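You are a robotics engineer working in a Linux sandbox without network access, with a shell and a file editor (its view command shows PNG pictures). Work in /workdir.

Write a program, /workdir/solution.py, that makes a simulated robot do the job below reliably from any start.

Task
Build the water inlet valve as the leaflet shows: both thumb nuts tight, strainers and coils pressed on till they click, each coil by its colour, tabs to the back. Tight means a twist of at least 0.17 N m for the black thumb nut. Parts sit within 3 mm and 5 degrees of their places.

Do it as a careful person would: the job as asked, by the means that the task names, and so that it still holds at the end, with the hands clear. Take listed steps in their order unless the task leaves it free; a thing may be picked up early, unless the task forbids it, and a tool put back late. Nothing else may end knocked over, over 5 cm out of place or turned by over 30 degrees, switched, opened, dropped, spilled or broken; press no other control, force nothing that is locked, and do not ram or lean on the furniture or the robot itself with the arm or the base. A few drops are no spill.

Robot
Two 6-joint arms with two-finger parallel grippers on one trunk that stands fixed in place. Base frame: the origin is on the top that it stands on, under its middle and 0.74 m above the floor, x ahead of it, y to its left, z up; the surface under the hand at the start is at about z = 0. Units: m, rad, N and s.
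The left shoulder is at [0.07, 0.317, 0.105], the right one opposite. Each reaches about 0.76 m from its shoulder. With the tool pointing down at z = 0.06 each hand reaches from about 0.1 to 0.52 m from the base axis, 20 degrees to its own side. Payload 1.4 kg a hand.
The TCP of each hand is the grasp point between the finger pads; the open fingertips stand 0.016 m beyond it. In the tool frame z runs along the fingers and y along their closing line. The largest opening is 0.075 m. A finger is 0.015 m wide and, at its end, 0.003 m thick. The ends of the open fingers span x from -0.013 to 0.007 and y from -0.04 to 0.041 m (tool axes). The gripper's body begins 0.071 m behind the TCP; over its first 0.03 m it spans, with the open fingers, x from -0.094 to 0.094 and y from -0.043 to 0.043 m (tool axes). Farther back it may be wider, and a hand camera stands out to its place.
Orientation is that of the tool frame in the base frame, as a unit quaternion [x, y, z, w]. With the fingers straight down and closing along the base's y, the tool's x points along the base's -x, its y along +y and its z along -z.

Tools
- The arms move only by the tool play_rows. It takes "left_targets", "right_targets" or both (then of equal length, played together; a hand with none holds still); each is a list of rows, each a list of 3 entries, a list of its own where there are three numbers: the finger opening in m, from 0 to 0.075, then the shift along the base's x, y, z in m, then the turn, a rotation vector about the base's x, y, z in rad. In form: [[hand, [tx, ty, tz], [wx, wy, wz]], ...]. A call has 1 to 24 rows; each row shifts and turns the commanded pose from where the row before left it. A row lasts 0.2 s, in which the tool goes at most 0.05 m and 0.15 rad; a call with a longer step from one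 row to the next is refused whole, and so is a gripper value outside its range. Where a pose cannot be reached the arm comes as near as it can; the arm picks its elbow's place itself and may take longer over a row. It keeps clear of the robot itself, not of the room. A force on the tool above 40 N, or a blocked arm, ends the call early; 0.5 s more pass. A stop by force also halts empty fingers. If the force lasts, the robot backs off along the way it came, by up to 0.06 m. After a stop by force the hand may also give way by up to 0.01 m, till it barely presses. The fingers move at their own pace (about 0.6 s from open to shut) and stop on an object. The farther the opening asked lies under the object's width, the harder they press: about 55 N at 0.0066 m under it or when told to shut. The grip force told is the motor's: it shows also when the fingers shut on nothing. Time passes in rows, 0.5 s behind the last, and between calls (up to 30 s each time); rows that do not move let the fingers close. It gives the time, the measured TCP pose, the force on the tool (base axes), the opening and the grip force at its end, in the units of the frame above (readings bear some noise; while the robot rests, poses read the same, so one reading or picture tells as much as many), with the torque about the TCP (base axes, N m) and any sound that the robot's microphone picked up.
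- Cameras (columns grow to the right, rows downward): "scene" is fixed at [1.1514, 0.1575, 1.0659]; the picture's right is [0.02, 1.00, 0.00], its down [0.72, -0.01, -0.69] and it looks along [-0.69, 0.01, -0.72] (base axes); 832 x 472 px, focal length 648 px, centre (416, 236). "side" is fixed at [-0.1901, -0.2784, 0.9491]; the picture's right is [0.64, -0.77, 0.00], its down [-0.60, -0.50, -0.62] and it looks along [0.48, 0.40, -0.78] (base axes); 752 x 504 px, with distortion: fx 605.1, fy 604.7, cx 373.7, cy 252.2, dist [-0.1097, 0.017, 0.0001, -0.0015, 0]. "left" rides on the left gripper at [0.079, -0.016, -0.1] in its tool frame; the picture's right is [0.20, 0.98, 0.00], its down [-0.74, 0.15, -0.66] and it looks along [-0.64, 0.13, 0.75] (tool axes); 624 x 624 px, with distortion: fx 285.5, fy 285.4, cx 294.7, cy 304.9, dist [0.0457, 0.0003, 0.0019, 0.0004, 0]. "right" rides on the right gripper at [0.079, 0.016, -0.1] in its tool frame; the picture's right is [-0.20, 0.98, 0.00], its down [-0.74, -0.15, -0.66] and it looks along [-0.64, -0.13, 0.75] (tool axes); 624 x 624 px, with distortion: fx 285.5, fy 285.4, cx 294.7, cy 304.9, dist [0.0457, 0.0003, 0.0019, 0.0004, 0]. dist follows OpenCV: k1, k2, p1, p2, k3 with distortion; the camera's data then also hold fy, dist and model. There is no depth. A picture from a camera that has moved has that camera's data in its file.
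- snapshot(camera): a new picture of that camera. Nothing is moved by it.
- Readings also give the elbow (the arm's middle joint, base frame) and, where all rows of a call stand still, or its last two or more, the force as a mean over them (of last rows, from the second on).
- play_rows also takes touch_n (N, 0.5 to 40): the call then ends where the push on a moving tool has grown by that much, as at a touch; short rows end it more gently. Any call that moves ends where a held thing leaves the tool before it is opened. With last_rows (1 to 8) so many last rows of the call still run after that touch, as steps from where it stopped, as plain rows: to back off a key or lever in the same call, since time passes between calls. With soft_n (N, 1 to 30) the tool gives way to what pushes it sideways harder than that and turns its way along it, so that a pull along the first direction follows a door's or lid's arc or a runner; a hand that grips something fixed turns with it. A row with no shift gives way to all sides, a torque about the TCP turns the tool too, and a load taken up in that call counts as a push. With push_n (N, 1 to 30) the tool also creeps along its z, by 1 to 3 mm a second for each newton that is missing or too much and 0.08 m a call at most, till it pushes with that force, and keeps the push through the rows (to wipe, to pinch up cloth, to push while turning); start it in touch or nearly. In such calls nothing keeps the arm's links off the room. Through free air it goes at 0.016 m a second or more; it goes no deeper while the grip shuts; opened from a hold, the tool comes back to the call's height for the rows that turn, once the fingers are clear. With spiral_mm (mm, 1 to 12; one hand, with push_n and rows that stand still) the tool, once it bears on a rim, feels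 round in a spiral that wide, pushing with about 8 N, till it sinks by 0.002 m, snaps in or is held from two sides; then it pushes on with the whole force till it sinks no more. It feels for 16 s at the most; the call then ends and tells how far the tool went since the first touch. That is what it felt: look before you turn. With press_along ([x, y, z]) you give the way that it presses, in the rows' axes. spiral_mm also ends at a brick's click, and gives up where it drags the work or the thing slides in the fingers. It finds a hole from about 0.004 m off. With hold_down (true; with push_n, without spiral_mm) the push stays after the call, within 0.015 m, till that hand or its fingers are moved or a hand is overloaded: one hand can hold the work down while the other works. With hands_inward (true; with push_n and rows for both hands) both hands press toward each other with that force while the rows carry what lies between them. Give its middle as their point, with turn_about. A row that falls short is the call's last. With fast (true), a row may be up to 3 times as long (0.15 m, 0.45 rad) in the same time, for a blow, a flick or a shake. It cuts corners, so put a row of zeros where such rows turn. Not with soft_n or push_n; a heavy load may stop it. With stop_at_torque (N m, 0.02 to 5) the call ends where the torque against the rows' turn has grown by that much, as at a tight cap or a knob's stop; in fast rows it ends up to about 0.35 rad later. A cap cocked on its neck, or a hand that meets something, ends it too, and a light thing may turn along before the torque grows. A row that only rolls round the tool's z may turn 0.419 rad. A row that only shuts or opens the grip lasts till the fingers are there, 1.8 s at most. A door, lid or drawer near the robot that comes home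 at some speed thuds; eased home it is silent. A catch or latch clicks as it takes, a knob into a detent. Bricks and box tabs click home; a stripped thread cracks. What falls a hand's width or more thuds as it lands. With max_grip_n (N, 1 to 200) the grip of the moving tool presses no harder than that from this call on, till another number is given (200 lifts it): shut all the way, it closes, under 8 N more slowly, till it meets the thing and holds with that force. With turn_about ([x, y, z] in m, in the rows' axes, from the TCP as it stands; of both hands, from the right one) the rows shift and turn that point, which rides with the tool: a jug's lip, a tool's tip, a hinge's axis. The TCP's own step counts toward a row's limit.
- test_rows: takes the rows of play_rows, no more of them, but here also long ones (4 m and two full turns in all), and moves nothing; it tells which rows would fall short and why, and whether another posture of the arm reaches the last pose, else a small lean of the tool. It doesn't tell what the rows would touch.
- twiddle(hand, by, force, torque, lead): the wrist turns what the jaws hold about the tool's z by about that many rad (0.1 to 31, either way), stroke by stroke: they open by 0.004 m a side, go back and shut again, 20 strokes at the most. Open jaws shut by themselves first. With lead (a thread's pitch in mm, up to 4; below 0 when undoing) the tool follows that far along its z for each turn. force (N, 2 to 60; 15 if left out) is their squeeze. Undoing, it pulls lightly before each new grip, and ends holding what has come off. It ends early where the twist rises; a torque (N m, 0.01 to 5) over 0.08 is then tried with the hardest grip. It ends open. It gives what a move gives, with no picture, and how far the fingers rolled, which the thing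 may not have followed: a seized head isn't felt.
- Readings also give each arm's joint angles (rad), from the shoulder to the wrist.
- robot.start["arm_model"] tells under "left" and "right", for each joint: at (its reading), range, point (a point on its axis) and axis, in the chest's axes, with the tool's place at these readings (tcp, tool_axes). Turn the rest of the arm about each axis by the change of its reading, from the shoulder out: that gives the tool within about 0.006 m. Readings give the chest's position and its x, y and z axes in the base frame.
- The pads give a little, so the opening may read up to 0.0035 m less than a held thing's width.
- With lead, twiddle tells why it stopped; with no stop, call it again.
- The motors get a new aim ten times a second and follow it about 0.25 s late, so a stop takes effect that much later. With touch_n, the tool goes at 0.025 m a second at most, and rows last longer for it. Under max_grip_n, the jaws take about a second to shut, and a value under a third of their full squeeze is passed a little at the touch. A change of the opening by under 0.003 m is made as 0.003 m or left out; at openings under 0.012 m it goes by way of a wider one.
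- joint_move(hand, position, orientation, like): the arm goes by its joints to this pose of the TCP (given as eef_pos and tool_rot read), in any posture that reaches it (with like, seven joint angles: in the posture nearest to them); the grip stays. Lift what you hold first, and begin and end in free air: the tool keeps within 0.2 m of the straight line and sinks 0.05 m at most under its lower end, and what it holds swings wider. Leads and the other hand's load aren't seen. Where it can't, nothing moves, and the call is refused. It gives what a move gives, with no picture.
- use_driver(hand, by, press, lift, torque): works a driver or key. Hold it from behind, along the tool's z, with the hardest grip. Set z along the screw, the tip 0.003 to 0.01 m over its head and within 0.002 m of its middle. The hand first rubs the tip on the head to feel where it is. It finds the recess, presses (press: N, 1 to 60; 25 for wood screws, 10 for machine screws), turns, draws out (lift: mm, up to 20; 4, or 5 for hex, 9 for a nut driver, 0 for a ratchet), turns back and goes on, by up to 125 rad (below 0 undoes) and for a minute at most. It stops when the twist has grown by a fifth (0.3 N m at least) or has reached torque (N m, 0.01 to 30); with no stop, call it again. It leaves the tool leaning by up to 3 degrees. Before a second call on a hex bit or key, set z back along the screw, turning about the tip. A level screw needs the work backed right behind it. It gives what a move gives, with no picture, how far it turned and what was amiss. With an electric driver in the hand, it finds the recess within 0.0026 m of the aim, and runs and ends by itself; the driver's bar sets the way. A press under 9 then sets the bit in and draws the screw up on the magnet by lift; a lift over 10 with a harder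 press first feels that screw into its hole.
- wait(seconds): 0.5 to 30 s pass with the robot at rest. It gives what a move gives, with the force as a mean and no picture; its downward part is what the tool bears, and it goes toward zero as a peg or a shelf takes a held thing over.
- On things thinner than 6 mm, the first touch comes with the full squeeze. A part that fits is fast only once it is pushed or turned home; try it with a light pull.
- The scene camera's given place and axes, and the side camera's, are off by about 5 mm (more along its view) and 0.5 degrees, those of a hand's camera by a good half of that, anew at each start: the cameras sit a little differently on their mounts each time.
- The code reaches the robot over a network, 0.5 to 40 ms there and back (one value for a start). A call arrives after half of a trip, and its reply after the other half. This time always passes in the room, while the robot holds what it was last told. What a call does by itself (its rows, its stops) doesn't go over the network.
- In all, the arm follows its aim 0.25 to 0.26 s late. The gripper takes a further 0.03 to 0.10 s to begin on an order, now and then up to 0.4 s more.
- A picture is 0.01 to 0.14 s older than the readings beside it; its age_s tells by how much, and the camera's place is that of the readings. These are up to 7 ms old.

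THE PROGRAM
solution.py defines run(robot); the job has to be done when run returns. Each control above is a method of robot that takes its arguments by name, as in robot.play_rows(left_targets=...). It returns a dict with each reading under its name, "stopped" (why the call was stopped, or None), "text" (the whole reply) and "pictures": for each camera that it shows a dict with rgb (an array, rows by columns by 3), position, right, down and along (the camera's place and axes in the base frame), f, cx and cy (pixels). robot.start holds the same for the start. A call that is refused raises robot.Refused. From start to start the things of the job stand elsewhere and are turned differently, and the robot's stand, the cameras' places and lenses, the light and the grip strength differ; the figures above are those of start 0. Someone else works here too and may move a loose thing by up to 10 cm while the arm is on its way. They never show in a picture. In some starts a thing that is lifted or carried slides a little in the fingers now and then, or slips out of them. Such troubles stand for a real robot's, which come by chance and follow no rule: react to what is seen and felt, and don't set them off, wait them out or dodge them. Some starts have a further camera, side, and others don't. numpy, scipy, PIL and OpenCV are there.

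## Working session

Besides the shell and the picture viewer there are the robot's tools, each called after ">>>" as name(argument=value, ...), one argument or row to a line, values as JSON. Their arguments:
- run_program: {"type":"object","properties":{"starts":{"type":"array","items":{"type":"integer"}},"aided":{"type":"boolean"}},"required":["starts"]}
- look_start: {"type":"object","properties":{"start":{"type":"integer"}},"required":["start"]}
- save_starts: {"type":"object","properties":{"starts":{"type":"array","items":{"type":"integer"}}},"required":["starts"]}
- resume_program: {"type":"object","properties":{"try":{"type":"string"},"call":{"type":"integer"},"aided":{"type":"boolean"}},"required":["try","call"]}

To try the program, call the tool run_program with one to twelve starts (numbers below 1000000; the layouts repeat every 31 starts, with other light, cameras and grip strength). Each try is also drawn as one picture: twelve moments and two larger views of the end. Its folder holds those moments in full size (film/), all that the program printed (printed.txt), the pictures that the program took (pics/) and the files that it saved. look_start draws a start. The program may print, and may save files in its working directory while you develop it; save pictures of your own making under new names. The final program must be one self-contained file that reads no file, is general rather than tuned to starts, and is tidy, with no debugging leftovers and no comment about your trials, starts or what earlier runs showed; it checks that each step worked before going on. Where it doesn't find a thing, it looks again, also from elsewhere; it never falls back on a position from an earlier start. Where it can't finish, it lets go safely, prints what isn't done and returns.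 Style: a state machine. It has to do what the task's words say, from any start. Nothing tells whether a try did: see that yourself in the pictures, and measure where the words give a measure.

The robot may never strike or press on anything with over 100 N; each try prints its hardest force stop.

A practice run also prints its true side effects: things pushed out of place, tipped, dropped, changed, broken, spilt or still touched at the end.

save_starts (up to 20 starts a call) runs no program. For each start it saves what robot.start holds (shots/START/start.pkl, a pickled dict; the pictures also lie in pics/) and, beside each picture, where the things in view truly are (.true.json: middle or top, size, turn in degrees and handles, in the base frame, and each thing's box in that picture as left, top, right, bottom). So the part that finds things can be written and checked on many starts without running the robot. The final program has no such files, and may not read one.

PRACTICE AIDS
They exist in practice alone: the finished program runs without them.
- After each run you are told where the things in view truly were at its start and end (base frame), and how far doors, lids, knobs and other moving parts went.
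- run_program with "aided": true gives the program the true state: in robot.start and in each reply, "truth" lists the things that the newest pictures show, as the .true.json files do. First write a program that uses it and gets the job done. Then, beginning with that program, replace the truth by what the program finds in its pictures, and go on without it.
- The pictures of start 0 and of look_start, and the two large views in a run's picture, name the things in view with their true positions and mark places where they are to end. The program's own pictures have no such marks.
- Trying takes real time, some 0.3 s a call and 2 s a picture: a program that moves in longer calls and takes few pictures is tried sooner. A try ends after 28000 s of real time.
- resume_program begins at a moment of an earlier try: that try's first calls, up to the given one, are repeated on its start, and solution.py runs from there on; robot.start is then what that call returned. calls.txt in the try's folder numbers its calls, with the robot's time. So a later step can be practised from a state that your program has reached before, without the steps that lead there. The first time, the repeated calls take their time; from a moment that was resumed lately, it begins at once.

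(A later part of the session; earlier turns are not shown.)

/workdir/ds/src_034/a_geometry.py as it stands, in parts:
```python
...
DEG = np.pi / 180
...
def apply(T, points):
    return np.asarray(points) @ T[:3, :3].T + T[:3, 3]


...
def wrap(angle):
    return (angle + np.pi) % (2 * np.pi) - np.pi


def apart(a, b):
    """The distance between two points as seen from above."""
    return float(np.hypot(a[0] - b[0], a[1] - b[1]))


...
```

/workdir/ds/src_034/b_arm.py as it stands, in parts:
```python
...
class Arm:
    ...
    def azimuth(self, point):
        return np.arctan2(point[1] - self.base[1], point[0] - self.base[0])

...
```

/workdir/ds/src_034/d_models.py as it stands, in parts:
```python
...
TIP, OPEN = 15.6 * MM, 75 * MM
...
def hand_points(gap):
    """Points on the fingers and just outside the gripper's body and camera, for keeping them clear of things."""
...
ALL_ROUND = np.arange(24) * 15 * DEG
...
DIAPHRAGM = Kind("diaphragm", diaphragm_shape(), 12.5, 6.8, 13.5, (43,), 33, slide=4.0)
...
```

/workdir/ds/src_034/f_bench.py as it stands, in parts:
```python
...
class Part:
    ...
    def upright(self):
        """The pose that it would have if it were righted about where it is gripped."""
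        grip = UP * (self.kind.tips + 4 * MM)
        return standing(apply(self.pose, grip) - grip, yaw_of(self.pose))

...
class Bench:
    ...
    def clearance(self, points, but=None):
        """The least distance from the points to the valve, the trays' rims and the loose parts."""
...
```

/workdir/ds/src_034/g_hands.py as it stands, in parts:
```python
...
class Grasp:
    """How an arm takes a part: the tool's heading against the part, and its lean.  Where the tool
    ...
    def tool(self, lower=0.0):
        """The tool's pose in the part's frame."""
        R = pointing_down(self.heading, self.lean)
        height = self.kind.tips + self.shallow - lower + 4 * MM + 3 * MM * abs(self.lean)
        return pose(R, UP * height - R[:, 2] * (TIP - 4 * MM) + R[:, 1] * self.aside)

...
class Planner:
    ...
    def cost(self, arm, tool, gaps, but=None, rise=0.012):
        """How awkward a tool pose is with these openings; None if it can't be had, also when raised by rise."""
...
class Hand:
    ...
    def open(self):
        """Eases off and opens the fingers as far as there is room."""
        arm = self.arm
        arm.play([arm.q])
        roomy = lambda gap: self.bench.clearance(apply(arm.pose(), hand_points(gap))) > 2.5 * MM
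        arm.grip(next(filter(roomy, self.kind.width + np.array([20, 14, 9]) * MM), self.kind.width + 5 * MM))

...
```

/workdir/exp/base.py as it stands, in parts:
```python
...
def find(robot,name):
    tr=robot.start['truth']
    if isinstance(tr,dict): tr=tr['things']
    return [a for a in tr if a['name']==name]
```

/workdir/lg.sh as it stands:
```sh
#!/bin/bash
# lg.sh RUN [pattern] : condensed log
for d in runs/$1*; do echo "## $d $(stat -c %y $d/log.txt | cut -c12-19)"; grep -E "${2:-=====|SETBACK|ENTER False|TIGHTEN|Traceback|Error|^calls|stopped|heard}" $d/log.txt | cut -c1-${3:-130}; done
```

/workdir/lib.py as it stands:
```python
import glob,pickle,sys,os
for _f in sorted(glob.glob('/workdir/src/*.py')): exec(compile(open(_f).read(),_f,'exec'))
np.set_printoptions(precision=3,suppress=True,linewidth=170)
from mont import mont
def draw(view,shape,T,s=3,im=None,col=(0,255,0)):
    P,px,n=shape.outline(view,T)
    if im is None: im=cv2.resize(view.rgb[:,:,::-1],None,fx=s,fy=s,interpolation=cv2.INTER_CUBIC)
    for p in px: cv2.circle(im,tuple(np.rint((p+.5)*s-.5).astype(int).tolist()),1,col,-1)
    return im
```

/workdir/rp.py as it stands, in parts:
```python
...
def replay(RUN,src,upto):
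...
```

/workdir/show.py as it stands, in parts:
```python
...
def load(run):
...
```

>>> run_program(
  starts=[1,2,6,15,25,9],
  aided=true,
)

```text
start 1: the program ran to its end; ended at 2393 s after 1504 calls; force stops 0; side effects: valve strainer is still touched; picture: runs/034_start1/film.png
truly, at the start (base frame, m): valve body middle [0.25, 0.189, 0.033], turned -158.0 degrees; diaphragm middle [0.108, 0.482, 0.007], turned -140.0 degrees; guide tube middle [0.326, 0.53, 0.027], turned -90.0 degrees; diaphragm middle [0.233, 0.564, 0.011], turned 136.0 degrees; guide tube middle [0.326, 0.46, 0.027], turned -90.0 degrees; diaphragm middle [0.256, 0.39, 0.011], turned -90.0 degrees; guide tube middle [0.326, 0.39, 0.027], turned -90.0 degrees; clamp plate middle [0.354, -0.1, 0.018], turned -90.0 degrees; black thumb nut middle [0.421, -0.04, 0.011], turned -90.0 degrees; strainer middle [0.396, 0.475, 0.013], turned -90.0 degrees; black thumb nut middle [0.421, -0.12, 0.011], turned -90.0 degrees; strainer middle [0.396, 0.405, 0.013], turned -90.0 degrees; red coil middle [0.26, -0.1, 0.019], turned -90.0 degrees; white coil middle [0.259, -0.209, 0.019], turned 111.0 degrees; blue coil middle [0.26, -0.028, 0.019], turned -90.0 degrees; valve leaflet middle [0.587, 0.201, 0.133], turned -91.0 degrees
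truly, at the end (base frame, m): valve body middle [0.249, 0.189, 0.033], turned -158.0 degrees; diaphragm middle [0.297, 0.193, 0.04], turned 77.0 degrees; guide tube middle [0.211, 0.159, 0.06], turned 157.0 degrees; diaphragm middle [0.212, 0.159, 0.04], turned -21.0 degrees; guide tube middle [0.254, 0.177, 0.06], turned 174.0 degrees; diaphragm middle [0.254, 0.176, 0.04], turned 172.0 degrees; guide tube middle [0.297, 0.193, 0.06], turned -173.0 degrees; clamp plate middle [0.254, 0.176, 0.053], turned 22.0 degrees; black thumb nut middle [0.336, 0.209, 0.061], turned 119.0 degrees; strainer middle [0.217, 0.207, 0.035], turned -98.0 degrees; black thumb nut middle [0.173, 0.143, 0.061], turned -119.0 degrees; strainer middle [0.26, 0.225, 0.034], turned -99.0 degrees; red coil middle [0.26, -0.1, 0.019], turned -90.0 degrees; white coil middle [0.259, -0.209, 0.019], turned 111.0 degrees; blue coil middle [0.26, -0.028, 0.019], turned -90.0 degrees; seal tray middle [0.334, 0.46, 0.007], turned -90.0 degrees

start 2: the program ran to its end; ended at 2479 s after 1541 calls; force stops 0; side effects: valve nut is still touched; picture: runs/034_start2/film.png
truly, at the start (base frame, m): valve body middle [0.261, -0.078, 0.033], turned 34.0 degrees; diaphragm middle [0.161, 0.357, 0.007], turned -80.0 degrees; guide tube middle [0.276, 0.28, 0.027], turned -90.0 degrees; diaphragm middle [0.208, 0.379, 0.007], turned 167.0 degrees; guide tube middle [0.276, 0.21, 0.027], turned -90.0 degrees; diaphragm middle [0.206, 0.14, 0.011], turned -90.0 degrees; guide tube middle [0.276, 0.14, 0.027], turned -90.0 degrees; clamp plate middle [0.304, -0.35, 0.018], turned -90.0 degrees; black thumb nut middle [0.371, -0.29, 0.011], turned -90.0 degrees; strainer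 middle [0.346, 0.225, 0.013], turned -90.0 degrees; black thumb nut middle [0.371, -0.37, 0.011], turned -90.0 degrees; strainer middle [0.346, 0.155, 0.013], turned -90.0 degrees; red coil middle [0.149, -0.4, 0.02], turned 150.0 degrees; white coil middle [0.222, -0.447, 0.019], turned -108.0 degrees; blue coil middle [0.21, -0.278, 0.019], turned -90.0 degrees; coil tray middle [0.284, -0.35, 0.008], turned -90.0 degrees
truly, at the end (base frame, m): valve body middle [0.261, -0.078, 0.033], turned 34.0 degrees; diaphragm middle [0.253, -0.066, 0.04], turned 163.0 degrees; guide tube middle [0.292, -0.041, 0.06], turned -116.0 degrees; diaphragm middle [0.291, -0.04, 0.04], turned 110.0 degrees; guide tube middle [0.253, -0.066, 0.06], turned -101.0 degrees; diaphragm middle [0.215, -0.091, 0.04], turned 24.0 degrees; guide tube middle [0.216, -0.092, 0.06], turned -146.0 degrees; clamp plate middle [0.253, -0.067, 0.053], turned 34.0 degrees; black thumb nut middle [0.327, -0.017, 0.061], turned 99.0 degrees; strainer middle [0.346, 0.225, 0.013], turned -90.0 degrees; black thumb nut middle [0.18, -0.115, 0.061], turned 99.0 degrees; strainer middle [0.346, 0.155, 0.013], turned -90.0 degrees; red coil middle [0.149, -0.4, 0.02], turned 150.0 degrees; white coil middle [0.222, -0.447, 0.019], turned -108.0 degrees; blue coil middle [0.209, -0.278, 0.019], turned -90.0 degrees; valve leaflet middle [0.53, -0.07, 0.133], turned -90.0 degrees

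start 6: the program ran to its end; ended at 1288 s after 842 calls; force stops 0; side effects: none; picture: runs/034_start6/film.png
truly, at the start (base frame, m): valve body middle [0.303, 0.199, 0.033], turned -7.0 degrees; diaphragm middle [0.092, 0.518, 0.007], turned -26.0 degrees; guide tube middle [0.326, 0.53, 0.027], turned -90.0 degrees; diaphragm middle [0.108, 0.436, 0.007], turned 134.0 degrees; guide tube middle [0.326, 0.46, 0.027], turned -90.0 degrees; diaphragm middle [0.256, 0.39, 0.011], turned -90.0 degrees; guide tube middle [0.326, 0.39, 0.027], turned -90.0 degrees; clamp plate middle [0.354, -0.1, 0.018], turned -90.0 degrees; black thumb nut middle [0.421, -0.04, 0.011], turned -90.0 degrees; strainer middle [0.396, 0.475, 0.013], turned -90.0 degrees; black thumb nut middle [0.421, -0.12, 0.011], turned -90.0 degrees; strainer middle [0.396, 0.405, 0.013], turned -90.0 degrees; red coil middle [0.233, -0.113, 0.019], turned -20.0 degrees; white coil middle [0.221, -0.206, 0.019], turned 139.0 degrees; blue coil middle [0.26, -0.028, 0.019], turned -90.0 degrees; seal tray middle [0.334, 0.46, 0.007], turned -90.0 degrees
truly, at the end (base frame, m): valve body middle [0.303, 0.2, 0.033], turned -7.0 degrees; diaphragm middle [0.304, 0.214, 0.04], turned 148.0 degrees; guide tube middle [0.35, 0.208, 0.06], turned 130.0 degrees; diaphragm middle [0.26, 0.219, 0.04], turned -52.0 degrees; guide tube middle [0.304, 0.214, 0.06], turned 144.0 degrees; diaphragm middle [0.35, 0.208, 0.04], turned 129.0 degrees; guide tube middle [0.259, 0.219, 0.06], turned 160.0 degrees; clamp plate middle [0.305, 0.172, 0.04], turned -8.0 degrees; black thumb nut middle [0.421, -0.04, 0.011], turned -90.0 degrees; strainer middle [0.396, 0.475, 0.013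], turned -90.0 degrees; black thumb nut middle [0.421, -0.12, 0.011], turned -90.0 degrees; strainer middle [0.396, 0.405, 0.013], turned -90.0 degrees; red coil middle [0.233, -0.113, 0.019], turned -20.0 degrees; white coil middle [0.221, -0.206, 0.019], turned 138.0 degrees; blue coil middle [0.275, -0.029, 0.023], turned -87.0 degrees; valve leaflet middle [0.595, 0.175, 0.133], turned -89.0 degrees
S if k.shape is shape),'fallen' if isinstance(shape,Tipped) else 'valve' if len(shape.points)>300 else 'other')
                                                                                                                   ^^^^^^^^^^^^
AttributeError: 'Screened' object has no attribute 'points'

start 15: the program ran to its end; ended at 922 s after 609 calls; force stops 0; side effects: none; picture: runs/034_start15/film.png
truly, at the start (base frame, m): valve body middle [0.239, -0.077, 0.033], turned -23.0 degrees; diaphragm middle [0.201, 0.254, 0.011], turned -110.0 degrees; guide tube middle [0.276, 0.28, 0.027], turned -90.0 degrees; diaphragm middle [0.013, 0.169, 0.007], turned -59.0 degrees; guide tube middle [0.276, 0.21, 0.027], turned -90.0 degrees; diaphragm middle [0.206, 0.14, 0.011], turned -90.0 degrees; guide tube middle [0.276, 0.14, 0.027], turned -90.0 degrees; clamp plate middle [0.304, -0.35, 0.018], turned -90.0 degrees; black thumb nut middle [0.371, -0.29, 0.011], turned -90.0 degrees; strainer middle [0.346, 0.225, 0.013], turned -90.0 degrees; black thumb nut middle [0.371, -0.37, 0.011], turned -90.0 degrees; strainer middle [0.346, 0.155, 0.013], turned -90.0 degrees; red coil middle [0.21, -0.35, 0.019], turned -90.0 degrees; white coil middle [0.169, -0.453, 0.02], turned 35.0 degrees; blue coil middle [0.21, -0.278, 0.019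], turned -90.0 degrees; coil tray middle [0.284, -0.35, 0.008], turned -90.0 degrees
truly, at the end (base frame, m): valve body middle [0.239, -0.077, 0.033], turned -23.0 degrees; diaphragm middle [0.287, -0.082, 0.04], turned 167.0 degrees; guide tube middle [0.287, -0.083, 0.06], turned 157.0 degrees; diaphragm middle [0.245, -0.064, 0.04], turned 173.0 degrees; guide tube middle [0.244, -0.065, 0.06], turned 157.0 degrees; diaphragm middle [0.203, -0.046, 0.04], turned 172.0 degrees; guide tube middle [0.202, -0.047, 0.06], turned 157.0 degrees; clamp plate middle [0.286, -0.228, 0.016], turned -113.0 degrees; black thumb nut middle [0.376, -0.291, 0.011], turned -91.0 degrees; strainer middle [0.346, 0.225, 0.013], turned -90.0 degrees; black thumb nut middle [0.375, -0.371, 0.011], turned -91.0 degrees; strainer middle [0.346, 0.155, 0.013], turned -90.0 degrees; red coil middle [0.214, -0.349, 0.019], turned -91.0 degrees; white coil middle [0.173, -0.451, 0.019], turned 31.0 degrees; blue coil middle [0.215, -0.277, 0.019], turned -91.0 degrees; coil tray middle [0.288, -0.35, 0.008], turned -91.0 degrees

start 25: the program ran to its end; ended at 906 s after 604 calls; force stops 0; side effects: none; picture: runs/034_start25/film.png
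truly, at the start (base frame, m): valve body middle [0.324, 0.231, 0.033], turned -3.0 degrees; diaphragm middle [0.128, 0.411, 0.007], turned 5.0 degrees; guide tube middle [0.326, 0.53, 0.027], turned -90.0 degrees; diaphragm middle [0.262, 0.526, 0.011], turned 175.0 degrees; guide tube middle [0.326, 0.46, 0.027], turned -90.0 degrees; diaphragm middle [0.256, 0.39, 0.011], turned -90.0 degrees; guide tube middle [0.326, 0.39, 0.027], turned -90.0 degrees; clamp plate middle [0.354, -0.1, 0.018], turned -90.0 degrees; black thumb nut middle [0.421, -0.04, 0.011], turned -90.0 degrees; strainer middle [0.396, 0.475, 0.013], turned -90.0 degrees; black thumb nut middle [0.421, -0.12, 0.011], turned -90.0 degrees; strainer middle [0.396, 0.405, 0.013], turned -90.0 degrees; red coil middle [0.272, -0.092, 0.019], turned -141.0 degrees; white coil middle [0.261, -0.19, 0.019], turned 24.0 degrees; blue coil middle [0.26, -0.028, 0.019], turned -90.0 degrees; coil tray middle [0.334, -0.1, 0.008], turned -90.0 degrees
truly, at the end (base frame, m): valve body middle [0.324, 0.231, 0.033], turned -3.0 degrees; diaphragm middle [0.28, 0.248, 0.04], turned -162.0 degrees; guide tube middle [0.37, 0.243, 0.06], turned 133.0 degrees; diaphragm middle [0.371, 0.243, 0.04], turned 37.0 degrees; guide tube middle [0.324, 0.246, 0.06], turned 148.0 degrees; diaphragm middle [0.324, 0.246, 0.04], turned 148.0 degrees; guide tube middle [0.279, 0.248, 0.06], turned 162.0 degrees; clamp plate middle [0.326, 0.197, 0.039], turned -17.0 degrees; black thumb nut middle [0.421, -0.04, 0.011], turned -90.0 degrees; strainer middle [0.396, 0.475, 0.013], turned -90.0 degrees; black thumb nut middle [0.421, -0.12, 0.011], turned -90.0 degrees; strainer middle [0.396, 0.405, 0.013], turned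 -90.0 degrees; red coil middle [0.272, -0.092, 0.019], turned -141.0 degrees; white coil middle [0.261, -0.19, 0.019], turned 24.0 degrees; blue coil middle [0.26, -0.028, 0.019], turned -90.0 degrees; valve leaflet middle [0.596, 0.148, 0.133], turned -89.0 degrees
S if k.shape is shape),'fallen' if isinstance(shape,Tipped) else 'valve' if len(shape.points)>300 else 'other')
                                                                                                                   ^^^^^^^^^^^^
AttributeError: 'Screened' object has no attribute 'points'

start 9: the program ran to its end; ended at 612 s after 741 calls; force stops 0; side effects: none; picture: runs/034_start9/film.png
truly, at the start (base frame, m): valve body middle [0.232, -0.053, 0.033], turned 178.0 degrees; diaphragm middle [0.121, 0.362, 0.007], turned 71.0 degrees; guide tube middle [0.276, 0.28, 0.027], turned -90.0 degrees; diaphragm middle [0.109, 0.186, 0.007], turned -159.0 degrees; guide tube middle [0.276, 0.21, 0.027], turned -90.0 degrees; diaphragm middle [0.206, 0.14, 0.011], turned -90.0 degrees; guide tube middle [0.276, 0.14, 0.027], turned -90.0 degrees; clamp plate middle [0.304, -0.35, 0.018], turned -90.0 degrees; black thumb nut middle [0.371, -0.29, 0.011], turned -90.0 degrees; strainer middle [0.346, 0.225, 0.013], turned -90.0 degrees; black thumb nut middle [0.371, -0.37, 0.011], turned -90.0 degrees; strainer middle [0.346, 0.155, 0.013], turned -90.0 degrees; red coil middle [0.208, -0.378, 0.019], turned -126.0 degrees; white coil middle [0.226, -0.453, 0.019], turned 125.0 degrees; blue coil middle [0.21, -0.278, 0.019], turned -90.0 degrees; coil tray middle [0.284, -0.35, 0.008], turned -90.0 degrees
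truly, at the end (base frame, m): valve body middle [0.232, -0.053, 0.033], turned 178.0 degrees; diaphragm middle [0.121, 0.362, 0.007], turned 71.0 degrees; guide tube middle [0.276, 0.28, 0.027], turned -90.0 degrees; diaphragm middle [0.231, -0.068, 0.04], turned 155.0 degrees; guide tube middle [0.276, 0.21, 0.027], turned -90.0 degrees; diaphragm middle [0.277, -0.069, 0.04], turned -151.0 degrees; guide tube middle [0.276, 0.14, 0.027], turned -90.0 degrees; clamp plate middle [0.304, -0.35, 0.018], turned -90.0 degrees; black thumb nut middle [0.371, -0.29, 0.011], turned -90.0 degrees; strainer middle [0.346, 0.225, 0.013], turned -90.0 degrees; black thumb nut middle [0.371, -0.37, 0.011], turned -90.0 degrees; strainer middle [0.346, 0.155, 0.013], turned -90.0 degrees; red coil middle [0.208, -0.378, 0.019], turned -126.0 degrees; white coil middle [0.226, -0.453, 0.019], turned 125.0 degrees; blue coil middle [0.21, -0.278, 0.019], turned -90.0 degrees; coil tray middle [0.284, -0.35, 0.008], turned -90.0 degrees
```

```bash
cd /workdir && sed -i "s/'valve' if len(shape.points)>300/'screened' if isinstance(shape,Screened) else 'valve' if len(shape.points)>300/" dev.py && ./lg.sh 034_start9 "=====|SETBACK|STUCK|^calls|PARTS" 200 | tail -12;  for s in 1 2 15; do grep -E "=====|SETBACK|STUCK|^calls|DRAGGED|LANDED" runs/034_start$s/log.txt | grep -vE "diaphragm|guide tube|slipped out" | cut -c1-150; echo; done
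```

```text
## runs/034_start9 12:15:22
PARTS [('diaphragm', [88.0, 185.0, 3.0], 0), ('red coil', [183.0, -380.0, 3.0], -125), ('diaphragm', [185.0, 143.0, 3.0], 0), ('blue coil', [190.0, -278.0, 3.0], -89), ('diaphragm', [94.0, 365.0, 2.0]
===== diaphragm at -46 mm call 129 t 234.4 wall 263 right part [185.13 142.56   3.05] heading 150 lean 0 cost 0.18 place None
===== diaphragm at +0 mm call 207 t 317.1 wall 376 left part [ 87.55 185.25   3.45] heading 330 lean 0 cost 0.06 place (array([110.,  52.]), -45)
===== diaphragm at +0 mm call 232 t 362.5 wall 410 right part [110.26  53.73   1.81] heading 135 lean 0 cost 0.02 place None
===== diaphragm at +46 mm call 396 t 422.7 wall 517 left part [ 93.96 365.15   1.54] heading 90 lean -0.23 cost 3.53 place (array([110.,  52.]), 165)
SETBACK in pick: the left arm was stopped on its way [call 398 pic 50] 
PARTS [('guide tube', [255.0, 141.0, 4.0], 0), ('diaphragm', [94.0, 366.0, 3.0], 0), ('guide tube', [254.0, 211.0, 4.0], 0), ('guide tube', [251.0, 285.0, 4.0], 0)]
SETBACK in choose: no diaphragm can be brought to its seat [call 693 pic 54] 
STUCK diaphragm no diaphragm can be brought to its seat call 741
calls 741 pictures 65 t 612.1 cpu 126.289899299 wall 704.0807385444641 MB 411
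===== clamp plate at +0 mm call 414 t 561.6 wall 643 right part [ 346.27 -104.13   13.09] heading 0 lean 0 cost 0.13 place (array([110.,  -2.]), 90)
===== clamp plate at +0 mm call 441 t 601.7 wall 686 left part [110.6   -0.85   4.78] heading 180 lean 0 cost 0.03 place None
LANDED clamp plate [78.67 87.93 15.  ] yaw 118.0 tilt 1 found [0] pic 96 call 502
===== clamp plate at +0 mm call 505 t 697.8 wall 814 left part [203.    74.87  14.61] heading 180 lean 0 cost 0.04 place None
LANDED clamp plate [75.91 94.44 15.  ] yaw 118.0 tilt 1 found [0] pic 107 call 560
===== clamp plate at +0 mm call 563 t 798.8 wall 920 left part [208.19  71.15  13.78] heading 180 lean 0 cost 0.03 place None
LANDED clamp plate [32.77 78.44  2.  ] yaw 180.0 tilt 0 found [1] pic 117 call 607
===== clamp plate at +0 mm call 613 t 897.8 wall 1007 right part [240.39 101.71  -0.13] heading 0 lean 0.3 cost 0.20 place None
 DRAGGED [241.86  98.81  -1.62] to [244.27  76.41  33.2 ]
LANDED clamp plate [34.3  92.92  2.  ] yaw 181.0 tilt 0 found [0] pic 125 call 674
===== clamp plate at +0 mm call 677 t 984.8 wall 1105 left part [247.02  86.72   0.36] heading 180 lean 0 cost 2.06 place None
LANDED clamp plate [34.86 91.61  2.  ] yaw 181.0 tilt 0 found [0] pic 136 call 733
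===== clamp plate at +0 mm call 736 t 1089.0 wall 1212 left part [244.23  86.36  -0.18] heading 0 lean 0 cost 2.04 place None
LANDED clamp plate [37.84 93.65  2.  ] yaw 180.0 tilt 0 found [0] pic 145 call 779
===== clamp plate at +0 mm call 782 t 1173.2 wall 1292 left part [243.17  86.37   0.1 ] heading 0 lean 0 cost 2.14 place None
LANDED clamp plate [ 37.3  100.33   2.  ] yaw 176.0 tilt 0 found [0] pic 154 call 833
===== clamp plate at +0 mm call 836 t 1261.0 wall 1381 left part [247.35  79.     0.23] heading 0 lean 0 cost 0.30 place None
LANDED clamp plate [ 35.27 103.31   2.  ] yaw 176.0 tilt 0 found [0] pic 160 call 868
===== clamp plate at +0 mm call 873 t 1336.0 wall 1441 left part [250.51  77.05   0.37] heading 0 lean 0 cost 0.15 place None
LANDED clamp plate [ 37.5  103.49   2.  ] yaw 177.0 tilt 0 found [1] pic 170 call 923
===== clamp plate at +0 mm call 926 t 1407.6 wall 1534 left part [247.54  74.76   0.6 ] heading 0 lean 0 cost 0.16 place None
LANDED clamp plate [38.78 98.66  2.  ] yaw 177.0 tilt 0 found [1] pic 179 call 977
===== clamp plate at +0 mm call 980 t 1499.5 wall 1631 left part [244.25  77.56   1.8 ] heading 0 lean 0 cost 0.16 place None
===== thumb nut at -88 mm call 1073 t 1622.5 wall 1808 left part [412.95 -40.94   3.14] heading 60 lean 0 cost 2.08 place None
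===== thumb nut at +88 mm call 1244 t 1939.1 wall 2439 right part [ 412.53 -124.48    2.72] heading 90 lean 0 cost 0.71 place (array([130.,  -2.]), -1
===== thumb nut at +88 mm call 1274 t 1983.3 wall 2487 left part [130.17  -4.13   0.48] heading 300 lean 0 cost 0.00 place None
===== strainer at -23 mm call 1431 t 2289.3 wall 3153 left part [391.82 401.44   2.96] heading 90 lean 0 cost 0.17 place None
===== strainer at +23 mm call 1470 t 2342.1 wall 3248 left part [392.61 472.03   2.26] heading 90 lean 0 cost 0.14 place None
calls 1504 pictures 223 t 2393.2 cpu 303.264876223 wall 3321.2043793201447 MB 408

===== clamp plate at +0 mm call 517 t 781.1 wall 854 right part [ 312.61 -353.32   14.66] heading 180 lean 0 cost 0.19 place None
LANDED clamp plate [-12.88 -74.54  10.  ] yaw -28.0 tilt 7 found [4] pic 108 call 571
===== clamp plate at +0 mm call 574 t 869.6 wall 977 right part [ 298.23 -150.15    9.47] heading 0 lean -0.3 cost 0.58 place None
 DRAGGED [ 299.03 -149.87    5.47] to [ 314.45 -173.85   41.3 ]
LANDED clamp plate [-16.61 -96.15   8.  ] yaw -24.0 tilt 6 found [2] pic 115 call 614
===== clamp plate at +0 mm call 617 t 940.0 wall 1062 right part [ 308.88 -167.97    3.38] heading 0 lean 0 cost 0.14 place None
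LANDED clamp plate [ -12.75 -101.17    8.  ] yaw -24.0 tilt 6 found [3] pic 125 call 659
===== clamp plate at +0 mm call 662 t 1015.0 wall 1138 right part [ 314.43 -171.19    4.43] heading 0 lean 0 cost 0.11 place None
LANDED clamp plate [  -3.32 -101.49    8.  ] yaw -24.0 tilt 6 found [3] pic 136 call 717
===== clamp plate at +0 mm call 720 t 1114.8 wall 1238 right part [ 323.53 -166.81    3.33] heading 0 lean 0 cost 0.21 place None
LANDED clamp plate [  -1.39 -104.      8.  ] yaw -22.0 tilt 6 found [2] pic 144 call 754
===== clamp plate at +0 mm call 757 t 1173.5 wall 1300 right part [ 326.84 -165.91    2.01] heading 0 lean 0 cost 0.25 place None
LANDED clamp plate [  -2.26 -110.65    2.  ] yaw -22.0 tilt 0 found [0] pic 149 call 782
===== clamp plate at +0 mm call 785 t 1219.7 wall 1347 right part [ 328.47 -171.86   -2.06] heading 0 lean 0 cost 0.28 place None
LANDED clamp plate [  3.49 -73.52   9.  ] yaw -11.0 tilt 11 found [2] pic 160 call 846
===== clamp plate at +0 mm call 849 t 1320.5 wall 1452 right part [ 313.17 -139.85    5.5 ] heading 0 lean 0.3 cost 0.03 place None
 DRAGGED [ 317.54 -138.2     2.38] to [ 323.28 -164.26   39.98]
LANDED clamp plate [  1.21 -84.04   2.  ] yaw -6.0 tilt 0 found [0] pic 167 call 888
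===== clamp plate at +0 mm call 891 t 1388.4 wall 1539 right part [ 316.87 -148.34   -2.71] heading 0 lean 0 cost 6.99 place None
LANDED clamp plate [  1.21 -84.04   2.  ] yaw -6.0 tilt 0 found [1] pic 175 call 933
===== clamp plate at +0 mm call 936 t 1461.7 wall 1616 right part [ 317.4  -146.64   -0.76] heading 0 lean 0 cost 4.12 place None
LANDED clamp plate [  0.38 -83.49   2.  ] yaw -6.0 tilt 0 found [0] pic 183 call 979
===== clamp plate at +0 mm call 984 t 1535.0 wall 1696 right part [ 314.89 -148.51   -1.78] heading 0 lean -0.23 cost 6.42 place (array([150.,   8.]),
===== clamp plate at +0 mm call 1039 t 1617.0 wall 1779 right part [155.6    7.12  -0.18] heading 0 lean 0 cost 0.14 place None
LANDED clamp plate [-36.74 129.72   2.  ] yaw -17.0 tilt 0 found [0] pic 198 call 1110
===== clamp plate at +0 mm call 1113 t 1718.4 wall 1889 right part [167.55   8.13   1.57] heading 0 lean 0 cost 0.13 place None
===== thumb nut at -88 mm call 1196 t 1828.7 wall 2056 right part [ 372.99 -364.47    2.31] heading 270 lean 0 cost 0.33 place None
===== thumb nut at +88 mm call 1369 t 2156.5 wall 2793 right part [ 379.82 -291.38    4.53] heading 90 lean 0 cost 0.54 place None
calls 1541 pictures 223 t 2479.5 cpu 306.946239188 wall 3473.2076754570007 MB 414

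===== clamp plate at +0 mm call 462 t 668.7 wall 715 right part [ 305.25 -350.71   12.65] heading 180 lean 0 cost 0.19 place None
LANDED clamp plate [ 132.85 -161.97   18.  ] yaw -59.0 tilt 1 found [1] pic 95 call 506
===== clamp plate at +0 mm call 509 t 736.1 wall 812 right part [ 297.5  -279.04   15.12] heading 0 lean 0 cost 0.21 place None
LANDED clamp plate [ 102.26 -120.63   16.  ] yaw -90.0 tilt 2 found [1] pic 105 call 561
SETBACK in choose: no clamp plate can be brought to its seat [call 563 pic 105] 
STUCK clamp plate no clamp plate can be brought to its seat call 609
calls 609 pictures 115 t 922.2 cpu 114.097322525 wall 1017.8363661766052 MB 420
```

```bash
cd /workdir && grep -A8 "diaphragm at +46 mm call 396" runs/034_start9/log.txt | cut -c1-900; grep CALIB runs/034_start9/log.txt; cat x9.py; cat t97.py | head -30
```

```text
===== diaphragm at +46 mm call 396 t 422.7 wall 517 left part [ 93.96 365.15   1.54] heading 90 lean -0.23 cost 3.53 place (array([110.,  52.]), 165)
   [398 t=449.5] play_rows {} stopped in row 16 (left hand): the arm was blocked (arm near the robot's body); the commanded pose is now the measured one ['stops so far: 1', "stopped in row 16 (left hand): the arm was blocked (arm near the robot's body); the commanded pose is now the measured one"]
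SETBACK in pick: the left arm was stopped on its way [call 398 pic 50] 
   [399 t=450.2] play_rows {} None ['stops so far: 1']
   [400 t=451.2] play_rows {} None ['stops so far: 1']
   [401 t=451.9] joint_move {'hand': 'left', 'position': [0.15391651081495733, 0.3693252008985019, 0.09619767647566618], 'orientation': [-0.6848489332495532, 0.7194970278409527, -0.08573470960556306, -0.07717204885082708], 'like': [-1.006478402771117, -0.2983175629356514, 0.0, 2.255424974156403, 1.3773729011196387, 1.4425327132752788, 0.502390911078048]} None ['stops so far: 1']
   [402 t=454.3] play_rows {} None ['stops so far: 1']
   [407 t=455.5] joint_move {'hand': 'left', 'position': [0.15298506048848537, 0.3678888881760324, 0.12278132358004198], 'orientation': [-0.6830434765958973, 0.7240740623342541, -0.07930934369830508, -0.05365062289204917], 'like': [-1.0039516368195525, -0.35959457138249107, 0.0, 2.1748013437181317, 1.4702748887537407, 1.4435633846850007, 0.49919305645168627]} None ['stops so far: 1']
   [408 t=460.9] play_rows {} None ['stops so far: 1']
CALIBRATED right [-0.   -0.34  0.85  3.34 -0.04 -1.24] [0.   0.   0.19] [213.54 -52.12   0.  ]
CALIBRATED left [ 0.   -0.18 -0.33 -1.25  0.54  2.48] [-24.74   2.11   0.73] [237.8 -56.3   0. ]
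import re
def experiment(R):
    b=Bench(R); a=b.arms[0]; out={}; az=.8
    RS=[.24]+list(np.arange(.155,.05,-.005))
    for z in (0,.03):
      for aside in (0,.026):
        for h in range(-105,106,15):
            for lean in (-.69,-.46,-.23,0,.23,.46,.69):
                g=Grasp(a,DIAPHRAGM,az+h*DEG,lean,aside*(-1 if h>0 else 1),11*MM); qs=[]; q=None
                for r in RS:
                    q=a.joints_for(standing(a.base+[r*np.cos(az),r*np.sin(az),z])@g.tool(),q)
                    if q is None: break
                    qs.append(q)
                if len(qs)<3: continue
                P=[a.chain.pose(q) for q in [a.aim]+qs]; rows=[[g.opening,d[:3].tolist(),d[3:].tolist()] for d in (difference(y,x) for x,y in zip(P,P[1:]))]
                rows=[[min(.075,r[0]),r[1],r[2]] for r in rows]
                out[z,aside,h,lean]=(R.test_rows(left_targets=rows)['text'],qs)
    pickle.dump((RS,out),open('map.pkl','wb'))
exec(open('/workdir/lib.py').read())
import re
RS,out=pickle.load(open('runs/032_start9/map.pkl','rb'))
ch=Chain(pickle.load(open('runs/032_start9/rec00.pkl','rb'))[2],'left'); print(ch.low,ch.high)
for z in (0,.03):
    print('z',z,'  aside 0 | aside 26; leans -.69 ... .69; r by test_rows/r by my margin')
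    for h in range(-105,106,15):
        l=f'{h:5d} '
        for aside in (0,.026):
            for lean in (-.69,-.46,-.23,0,.23,.46,.69):
                if (z,aside,h,lean) not in out: l+='    -    '; continue
                t,qs=out[z,aside,h,lean]; m=re.search(r'short: row (\d+)',t); k=int(m.group(1))-2 if m else len(qs)-1
                j=max([i for i,q in enumerate(qs) if ch.margin(q)>.07],default=0)
                l+=f' {RS[k]*1e3 if k>=0 else 999:3.0f}{"b" if "body" in t else " "}/{RS[j]*1e3:3.0f}'
            l+=' |'
        print(l)
```

```bash
cd /workdir && python t97.py; cat rp.py; python - <<'E'
import pickle
RS,out=pickle.load(open('/workdir/runs/032_start9/map.pkl','rb'))
print(out[0,.026,-60,-.46][0][:900])
E
```

```text
[-2.583 -1.536  0.035 -1.536  0.035 -2.059] [3.019 2.059 3.054 1.536 3.107 2.059]
z 0   aside 0 | aside 26; leans -.69 ... .69; r by test_rows/r by my margin
 -105  120b/ 55 120b/ 55 130b/ 55 135b/ 55 135b/ 55 240 /240 999 /240 |  90b/ 55  95b/ 55 100b/ 55 105b/ 55 110b/ 55 120 /240 999 /240 |
  -90  100b/ 55 115b/ 55 125b/ 55 125b/ 55 130b/ 55 145b/100 240 /240 |  75b/ 55  90b/ 55  95b/ 55 100b/ 55 105b/ 55 115b/ 75 240 /240 |
  -75   95b/ 55 100b/ 55 115b/ 55 125b/ 55 130b/ 55 135b/ 65 155b/135 |  70b/ 55  80b/ 55  95b/ 55 100b/ 55 105b/ 55 115b/ 55 130b/120 |
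  -60   95b/ 55 105b/ 55 100b/ 55 115b/ 55 130b/ 55 135b/ 60 140b/100 |  75b/ 55  75b/ 55  85b/ 55 100b/ 55 110b/ 55 110b/ 55 135b/ 90 |
  -45   90b/ 55 110b/ 55 125b/ 55 120b/ 55 125b/ 55 125b/ 55 240b/ 85 |  75b/ 55  85b/ 55  85b/ 55  90b/ 55 105b/ 55 110b/ 55 145b/ 75 |
  -30   85b/ 55 110b/ 55 135b/ 55 155b/ 55 240b/ 55 240b/ 55 240b/ 85 |  75b/ 55  95b/ 55 115b/ 55 120b/ 55 135b/ 55 105b/ 55 240b/ 70 |
  -15  999 / 55 110b/ 55 140b/ 55 240b/ 55 240b/ 55 240b/ 55 240b/ 90 | 999 / 55 100b/ 55 125b/ 55 150b/ 55 240b/ 55 240b/ 55 240b/ 75 |
    0  999 / 55 105b/ 55 135b/ 55 240b/ 55 240b/ 55 240b/ 55 240b/115 | 999 / 55 105b/ 55 135b/ 55 240b/ 55 240b/ 55 240b/ 55 240b/ 85 |
   15  999 / 55 100b/ 55 110b/ 55 130b/ 55 240b/ 55 240b/ 55 240b/ 90 | 999 / 55  80b/ 55  90b/ 55  95b/ 55 120b/ 55 115b/ 55 130b/ 75 |
   30  105b/ 55 110b/ 55 115b/ 55 120b/ 55 130b/ 55 140b/ 55 155b/ 85 |  85b/ 55  90b/ 55  95b/ 55 100b/ 55 105b/ 55 110b/ 55 115b/ 70 |
   45  115b/ 55 120b/ 55 125b/ 55 130b/ 55 135b/ 55 140b/ 55 145b/ 85 |  95b/ 55  95b/ 55 100b/ 55 100b/ 55 105b/ 55 115b/ 55 115b/ 75 |
   60  125b/ 55 130b/ 55 130b/ 55 130b/ 55 130b/ 55 135b/ 60 135b/100 | 105b/ 55 105b/ 55 100b/ 55 100b/ 55 110b/ 55 115b/ 55 110b/ 90 |
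   75  140b/ 55 135b/ 55 135b/ 55 135b/ 55 135b/ 55 135b/ 65 130b/135 | 115b/ 55 110b/ 55 105b/ 55 105b/ 55 105b/ 55 105b/ 55 105b/120 |
   90  155b/ 55 150b/ 55 145b/ 55 145b/ 55 135b/ 55 130b/100 240 /240 | 125b/ 55 120b/ 55 120b/ 55 120b/ 55 110b/ 55 105b/ 75 240 /240 |
  105  240b/ 55 240b/ 55 240b/ 55 155b/ 55 135b/ 55 240 /240 999 /240 | 145b/ 55 145b/ 55 140b/ 55 130b/ 55 115b/ 55 115 /240 999 /240 |
z 0.03   aside 0 | aside 26; leans -.69 ... .69; r by test_rows/r by my margin
 -105  125b/ 55 130b/ 55 130b/ 55 135b/ 55 130b/ 70 240 /240 999 /240 | 100b/ 55 100b/ 55 105b/ 55 105b/ 55 105b/ 55 120 /240 999 /240 |
  -90  115b/ 55 120b/ 55 125b/ 55 130b/ 55 130b/ 60 125b/100 240 /240 |  90b/ 55  95b/ 55 100b/ 55 100b/ 55 105b/ 55 100b/ 75 240 /240 |
  -75   95b/ 55 105b/ 55 120b/ 55 130b/ 55 135b/ 55 135b/ 80 135b/135 |  75b/ 55  85b/ 55  95b/ 55 105b/ 55 105b/ 55 110b/ 55 105b/120 |
  -60   85b/ 55  90b/ 55 105b/ 55 120b/ 55 130b/ 55 140b/ 75 145b/100 |  65b/ 55  75b/ 55  90b/ 55 100b/ 55 110b/ 55 115b/ 55 120b/ 90 |
  -45   85b/ 55  95b/ 55 105b/ 55 110b/ 55 120b/ 55 135b/ 70 145b/ 95 |  65b/ 55  70b/ 55  80b/ 55  95b/ 55 105b/ 55 120b/ 55 125b/ 80 |
  -30  999 / 55  95b/ 55 115b/ 55 145b/ 55 240b/ 55 240b/ 60 240b/ 95 | 999 / 55  80b/ 55  95b/ 55 105b/ 55 100b/ 55 125b/ 55 125b/ 80 |
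  -15  999 / 55  95b/ 55 120b/ 55 155b/ 55 240b/ 55 240b/ 55 240b/ 90 | 999 / 55  85b/ 55 110b/ 55 140b/ 55 240b/ 55 240b/ 55 240b/ 85 |
    0  999 / 55 100b/ 55 115b/ 55 150b/ 55 240b/ 55 240b/ 55 240b/100 | 999 / 55  95b/ 55 120b/ 55 155b/ 55 240b/ 55 240b/ 55 240b/ 90 |
   15  999 / 55 110b/ 55 105b/ 55 115b/ 55 145b/ 55 240b/ 55 240b/ 90 | 999 / 55  85b/ 55  85b/ 55  85b/ 55  90b/ 55 120b/ 55 120b/ 85 |
   30  999 / 55 115b/ 55 115b/ 55 115b/ 55 115b/ 55 120b/ 60 135b/ 95 | 999 / 55  85b/ 55  85b/ 55  85b/ 55  95b/ 55 115b/ 55 125b/ 80 |
   45  120b/ 55 120b/ 55 120b/ 55 120b/ 55 120b/ 55 130b/ 70 145b/ 95 |  90b/ 55  85b/ 55  85b/ 55  90b/ 55 105b/ 55 115b/ 55 125b/ 80 |
   60  120b/ 55 120b/ 55 120b/ 55 120b/ 55 130b/ 55 140b/ 75 145b/100 |  95b/ 55  95b/ 55  90b/ 55 100b/ 55 110b/ 55 115b/ 55 120b/ 90 |
   75  130b/ 55 125b/ 55 125b/ 55 125b/ 55 135b/ 55 135b/ 80 135b/135 | 105b/ 55 100b/ 55 100b/ 55 105b/ 55 105b/ 55 110b/ 55 105b/120 |
   90  145b/ 55 140b/ 55 130b/ 55 130b/ 55 130b/ 60 125b/100 240 /240 | 120b/ 55 115b/ 55 105b/ 55 105b/ 55 105b/ 55 100b/ 75 240 /240 |
  105  240b/ 55 155b/ 55 135b/ 55 135b/ 55 130b/ 70 240 /240 999 /240 | 140b/ 55 130b/ 55 110b/ 55 105b/ 55 105b/ 55 115 /240 999 /240 |
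"""replay(RUN, SRC, call): the Job as it stood just before that call's state began"""
import sys,glob,pickle,cv2
from show import load
def replay(RUN,src,upto):
    G={}
    exec(''.join(open(f).read() for f in sorted(glob.glob(src+'/*.py'))),sys.modules['__main__'].__dict__); G=sys.modules['__main__'].__dict__
    REC,FITS,S=load(RUN)
    class Play:
        class Refused(Exception): pass
        def __init__(s): s.start=REC[0][2]; s.n=0
        def __getattr__(s,name):
            def call(**k):
                s.n+=1; n,kk,r=REC[s.n]
                if n!=name:
                    if name=='joint_move': s.n-=1; raise s.Refused()
                    raise SystemExit(f'DIVERGED {s.n} {n} {name}')
                if n=='snapshot': r={**r,'pictures':{a:{**b,'rgb':cv2.imdecode(b['rgb'],1)} for a,b in r['pictures'].items()}}
                return r
            return call
    R=Play(); J=G['Job'](R); s=J.wake
    while R.n<upto:
        try: s=s()
        except G['Setback']: J.setbacks+=1; s=J.recover
    return J,s,R,REC
left hand would fall short: row 19, 20, 21, 22 (row 19: the arm would meet the robot's body; short by 0.003 m and 0.0 rad; no clear posture reaches the last pose from here)
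```

```bash
cd /workdir && cat > t101.py <<'E'
from rp import replay
J,s,R,REC=replay('034_start9','ds/src_034',285)
print(s.__name__,R.n)
while s.__name__!='choose': s=s()
b=J.bench; P=J.planner; p=[p for p in b.parts if p.kind is DIAPHRAGM][0]; a=b.arms[0]; az=a.azimuth(p.position)
print(R.n,p.position,a.base,apart(p.position,a.base),az/DEG,[T[:2,3] for T in b.trays])
f=P.can_take
def ct(g,T):
    r=f(g,T); t=REC[R.n][2]['text']
    if g.arm is a and g.aside and g.lean<-.3: print(round(wrap(g.heading-az)/DEG),g.lean,round(g.aside*1e3),round(g.cost,2),r,len(REC[R.n][1]['left_targets']),t[27:60],t[t.find('short by'):][:22])
    return r
P.can_take=ct
s=s()
import itertools
for h in ALL_ROUND:
  for lean in(-.46,-.69):
    if -85<wrap(h-az)/DEG<-20:
      for spare in (.02,.011):
        g=Grasp(a,DIAPHRAGM,h,lean,np.sign(np.sin(az-h))*(OPEN-DIAPHRAGM.width-spare)/2,spare)
        print(round(wrap(h-az)/DEG),lean,spare,P.cost(a,p.upright@g.tool(),g.sweep,p),b.clearance(apply(p.upright@g.tool(),hand_points(g.opening)),p))
try: s=s()
except Setback: s=J.recover
s=s(); s=s(); print(s.__name__)
try: s()
except Setback as e: print(e)
E
python t101.py
```

```text
pick 396Traceback (most recent call last):
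  File "/workdir/t101.py", line 4, in <module>
    while s.__name__!='choose': s=s()
                                  ~^^
  File "<string>", line 2216, in pick
  File "<string>", line 1755, in approach
  File "<string>", line 1270, in travel
Setback: the left arm was stopped on its way
```

```bash
cd /workdir && grep -n "INSEAT\|ALIGNED" runs/034_start9/log.txt | tail -2 | cut -c1-150; sed -i 's/285)/240)/' t101.py && python t101.py
```

```text
84: ALIGNED [0.8  0.29 2.23] [-0.12  0.06 -0.24] call 261
87: INSEAT 50 [0.08 0.29 0.35] [-0.75 -0.53 -0.  ]
insert 252
269 [0.09395811 0.36514538 0.00154266] [0.03264377 0.30261753 0.        ] 0.08757385809472361 45.56141496473008 [array([ 0.266, -0.348]), array([0.26 , 0.214])]
-46 -0.46 0.02 1.6530529548943373 0.006712653814238231
-46 -0.46 0.011 1.598504409407118 0.006795356910566311
-46 -0.69 0.02 None -0.001651107257954032
-46 -0.69 0.011 None -0.003120397778865176
-31 -0.46 0.02 1.7175521535700273 0.006598001500630869
-31 -0.46 0.011 0.05353030811003386 0.010571813213234625
-31 -0.69 0.02 3.255777641872844 0.005432438337925957
-31 -0.69 0.011 0.09252850920539554 0.009594622795203905
-76 -0.46 0.02 0.09572983584694354 0.012944446599277666
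-76 -0.46 0.011 0.09864669036390598 0.011730280384076058
-76 -0.69 0.02 None -0.0029687567067477882
-76 -0.69 0.011 None -0.003120397778865176
-61 -0.46 0.02 0.35425643863660167 0.009224178989186965
-61 -0.46 0.011 0.26501575322232546 0.008738688533622758
-61 -0.69 0.02 None 0.00048379395540737447
-61 -0.69 0.011 None -0.0014148236973817174
choose
-1 -0.46 21 3.94 False 20  row 11, 12, 13, 14, 15, 16, 17,  short by 0.008 m and 0
-16 -0.46 21 3.96 False 20  row 13, 14, 15, 16, 17, 18, 19,  short by 0.027 m and 0
-61 -0.46 21 4.0 False 16  row 14, 15, 16 (row 14: the arm  short by 0.024 m and 0
89 -0.46 -21 4.02 False 20  row 12, 13, 14, 15, 16, 17, 18,  short by 0.028 m and 0
-76 -0.46 21 4.02 False 17  row 9, 10, 11, 12, 13, 14, 15, 1 short by 0.015 m and 0
104 -0.46 -21 4.03 False 21  row 12, 13, 14, 15, 16, 17, 18,  short by 0.007 m and 0
-91 -0.46 21 4.03 False 18  row 10, 11, 12, 13, 14, 15, 16,  short by 0.026 m and 0
119 -0.46 -21 4.04 False 20  row 10, 11, 12, 13, 15, 16 (row  short by 0.033 m and 0
134 -0.46 -21 4.05 False 20  row 10, 11, 12, 13, 15, 16 (row  short by 0.033 m and 0
149 -0.46 -21 4.24 False 16  row 7, 8, 9, 10, 11, 12, 13, 14, short by 0.013 m and 0
-31 -0.46 21 4.34 False 20  row 13, 14, 15, 16, 17, 20 (row  short by 0.016 m and 0
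89 -0.69 -21 4.45 False 20  row 12, 13, 14, 15, 16, 17, 18,  short by 0.025 m and 0
104 -0.69 -21 4.46 False 20  row 12, 13, 14, 15, 16, 17, 18,  short by 0.025 m and 0
119 -0.69 -21 4.47 False 20  row 12, 13, 14, 15, 16, 17, 18,  short by 0.025 m and 0
-16 -0.69 21 4.53 False 22  row 20, 21, 22 (row 20: the arm  short by 0.02 m and 0.
-1 -0.69 21 4.53 False 22  row 13, 14, 15, 16, 17, 18, 19,  short by 0.008 m and 0
134 -0.69 -21 4.53 False 22  row 13, 14, 15, 16, 17, 18, 19,  short by 0.008 m and 0
-46 -0.46 21 4.55 False 22  row 19, 21, 22 (row 19: the arm  short by 0.009 m and 0
-1 -0.46 26 5.94 False 20  row 11, 12, 13, 14, 15, 16, 17,  short by 0.007 m and 0
-16 -0.46 26 5.96 False 20  row 13, 14, 15, 16, 17, 18, 20 ( short by 0.02 m and 0.
-31 -0.46 26 5.97 False 20  row 13, 14, 15, 16, 17, 20 (row  short by 0.01 m and 0.
-61 -0.46 26 6.0 False 16  row 14, 15, 16 (row 14: the arm  short by 0.012 m and 0
89 -0.46 -26 6.02 False 20  row 12, 13, 14, 15, 16, 17, 18,  short by 0.022 m and 0
-76 -0.46 26 6.02 False 17  row 9, 10, 11, 12, 13, 14, 15, 1 short by 0.008 m and 0
104 -0.46 -26 6.03 False 21  row 12, 13, 14, 15, 16, 17, 18,  short by 0.003 m and 0
-91 -0.46 26 6.03 False 18  row 10, 11, 12, 13, 14, 15, 16,  short by 0.02 m and 0.
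119 -0.46 -26 6.05 False 21  row 11, 12, 13, 14, 16, 17 (row  short by 0.024 m and 0
134 -0.46 -26 6.06 False 21  row 11, 12, 13, 14, 16, 17 (row  short by 0.024 m and 0
149 -0.46 -26 6.16 False 18  row 9, 10, 11, 12, 13, 14, 15, 1 short by 0.003 m and 0
-46 -0.46 26 6.34 False 22  row 21, 22 (row 21: the arm woul short by 0.004 m and 0
89 -0.69 -26 6.45 False 20  row 12, 13, 14, 15, 16, 17, 18,  short by 0.018 m and 0
104 -0.69 -26 6.46 False 20  row 12, 13, 14, 15, 16, 17, 18,  short by 0.018 m and 0
119 -0.69 -26 6.47 False 20  row 12, 13, 14, 15, 16, 17, 18,  short by 0.018 m and 0
134 -0.69 -26 6.47 False 20  row 11, 12, 13, 15, 19, 20 (row  short by 0.014 m and 0
-31 -0.69 26 6.49 False 22  row 22 (row 22: the arm would me short by 0.015 m and 0
-31 -0.69 21 6.53 False 22  row 22 (row 22: the arm would me short by 0.024 m and 0
-16 -0.69 26 6.53 False 22  row 20, 21, 22 (row 20: the arm  short by 0.017 m and 0
-1 -0.69 26 6.53 False 22  row 13, 14, 15, 16, 17, 18, 19,  short by 0.007 m and 0
44 -0.46 -21 6.97 False 16  row 8, 9, 10, 11, 12, 13, 14, 15 short by 0.012 m and 0
59 -0.46 -21 6.99 False 17  row 9, 10, 11, 12, 13, 14, 15, 1 short by 0.014 m and 0
74 -0.46 -21 7.0 False 19  row 11, 12, 13, 14, 15, 16, 17,  short by 0.015 m and 0
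59 -0.69 -21 7.43 False 18  row 10, 11, 12, 13, 14, 15, 16,  short by 0.016 m and 0
44 -0.69 -21 7.43 False 17  row 9, 10, 11, 12, 13, 14, 15, 1 short by 0.011 m and 0
74 -0.69 -21 7.44 False 19  row 11, 12, 13, 14, 15, 16, 17,  short by 0.017 m and 0
-106 -0.46 21 7.48 False 19  row 11, 12, 13, 14, 15, 16, 17,  short by 0.017 m and 0
44 -0.46 -26 8.97 False 16  row 8, 9, 10, 11, 12, 13, 14, 15 short by 0.004 m and 0
59 -0.46 -26 8.99 False 17  row 9, 10, 11, 12, 13, 14, 15, 1 short by 0.01 m and 0.
74 -0.46 -26 9.0 False 19  row 11, 12, 13, 14, 15, 16, 17,  short by 0.012 m and 0
59 -0.69 -26 9.43 False 18  row 10, 11, 12, 13, 14, 15, 16,  short by 0.01 m and 0.
44 -0.69 -26 9.43 False 17  row 10, 11, 12, 13, 14, 15, 17 ( short by 0.032 m and 0
74 -0.69 -26 9.44 False 19  row 11, 12, 13, 14, 15, 16, 17,  short by 0.015 m and 0
-106 -0.46 26 9.48 False 19  row 11, 12, 13, 14, 15, 16, 17,  short by 0.029 m and 0
-121 -0.46 21 9.49 False 19  row 11, 12, 13, 14, 15, 16, 17,  short by 0.029 m and 0
-136 -0.46 21 11.4 False 19  row 11, 12, 13, 14, 15, 16, 17,  short by 0.026 m and 0
-121 -0.46 26 11.48 False 19  row 11, 12, 13, 14, 15, 16, 17,  short by 0.026 m and 0
-136 -0.46 26 13.41 False 19  row 11, 12, 13, 14, 15, 16, 17,  short by 0.021 m and 0
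29 -0.69 -21 14.27 False 16  row 8, 9, 10, 11, 12, 13, 14, 15 short by 0.011 m and 0
no diaphragm can be brought to its seat
```

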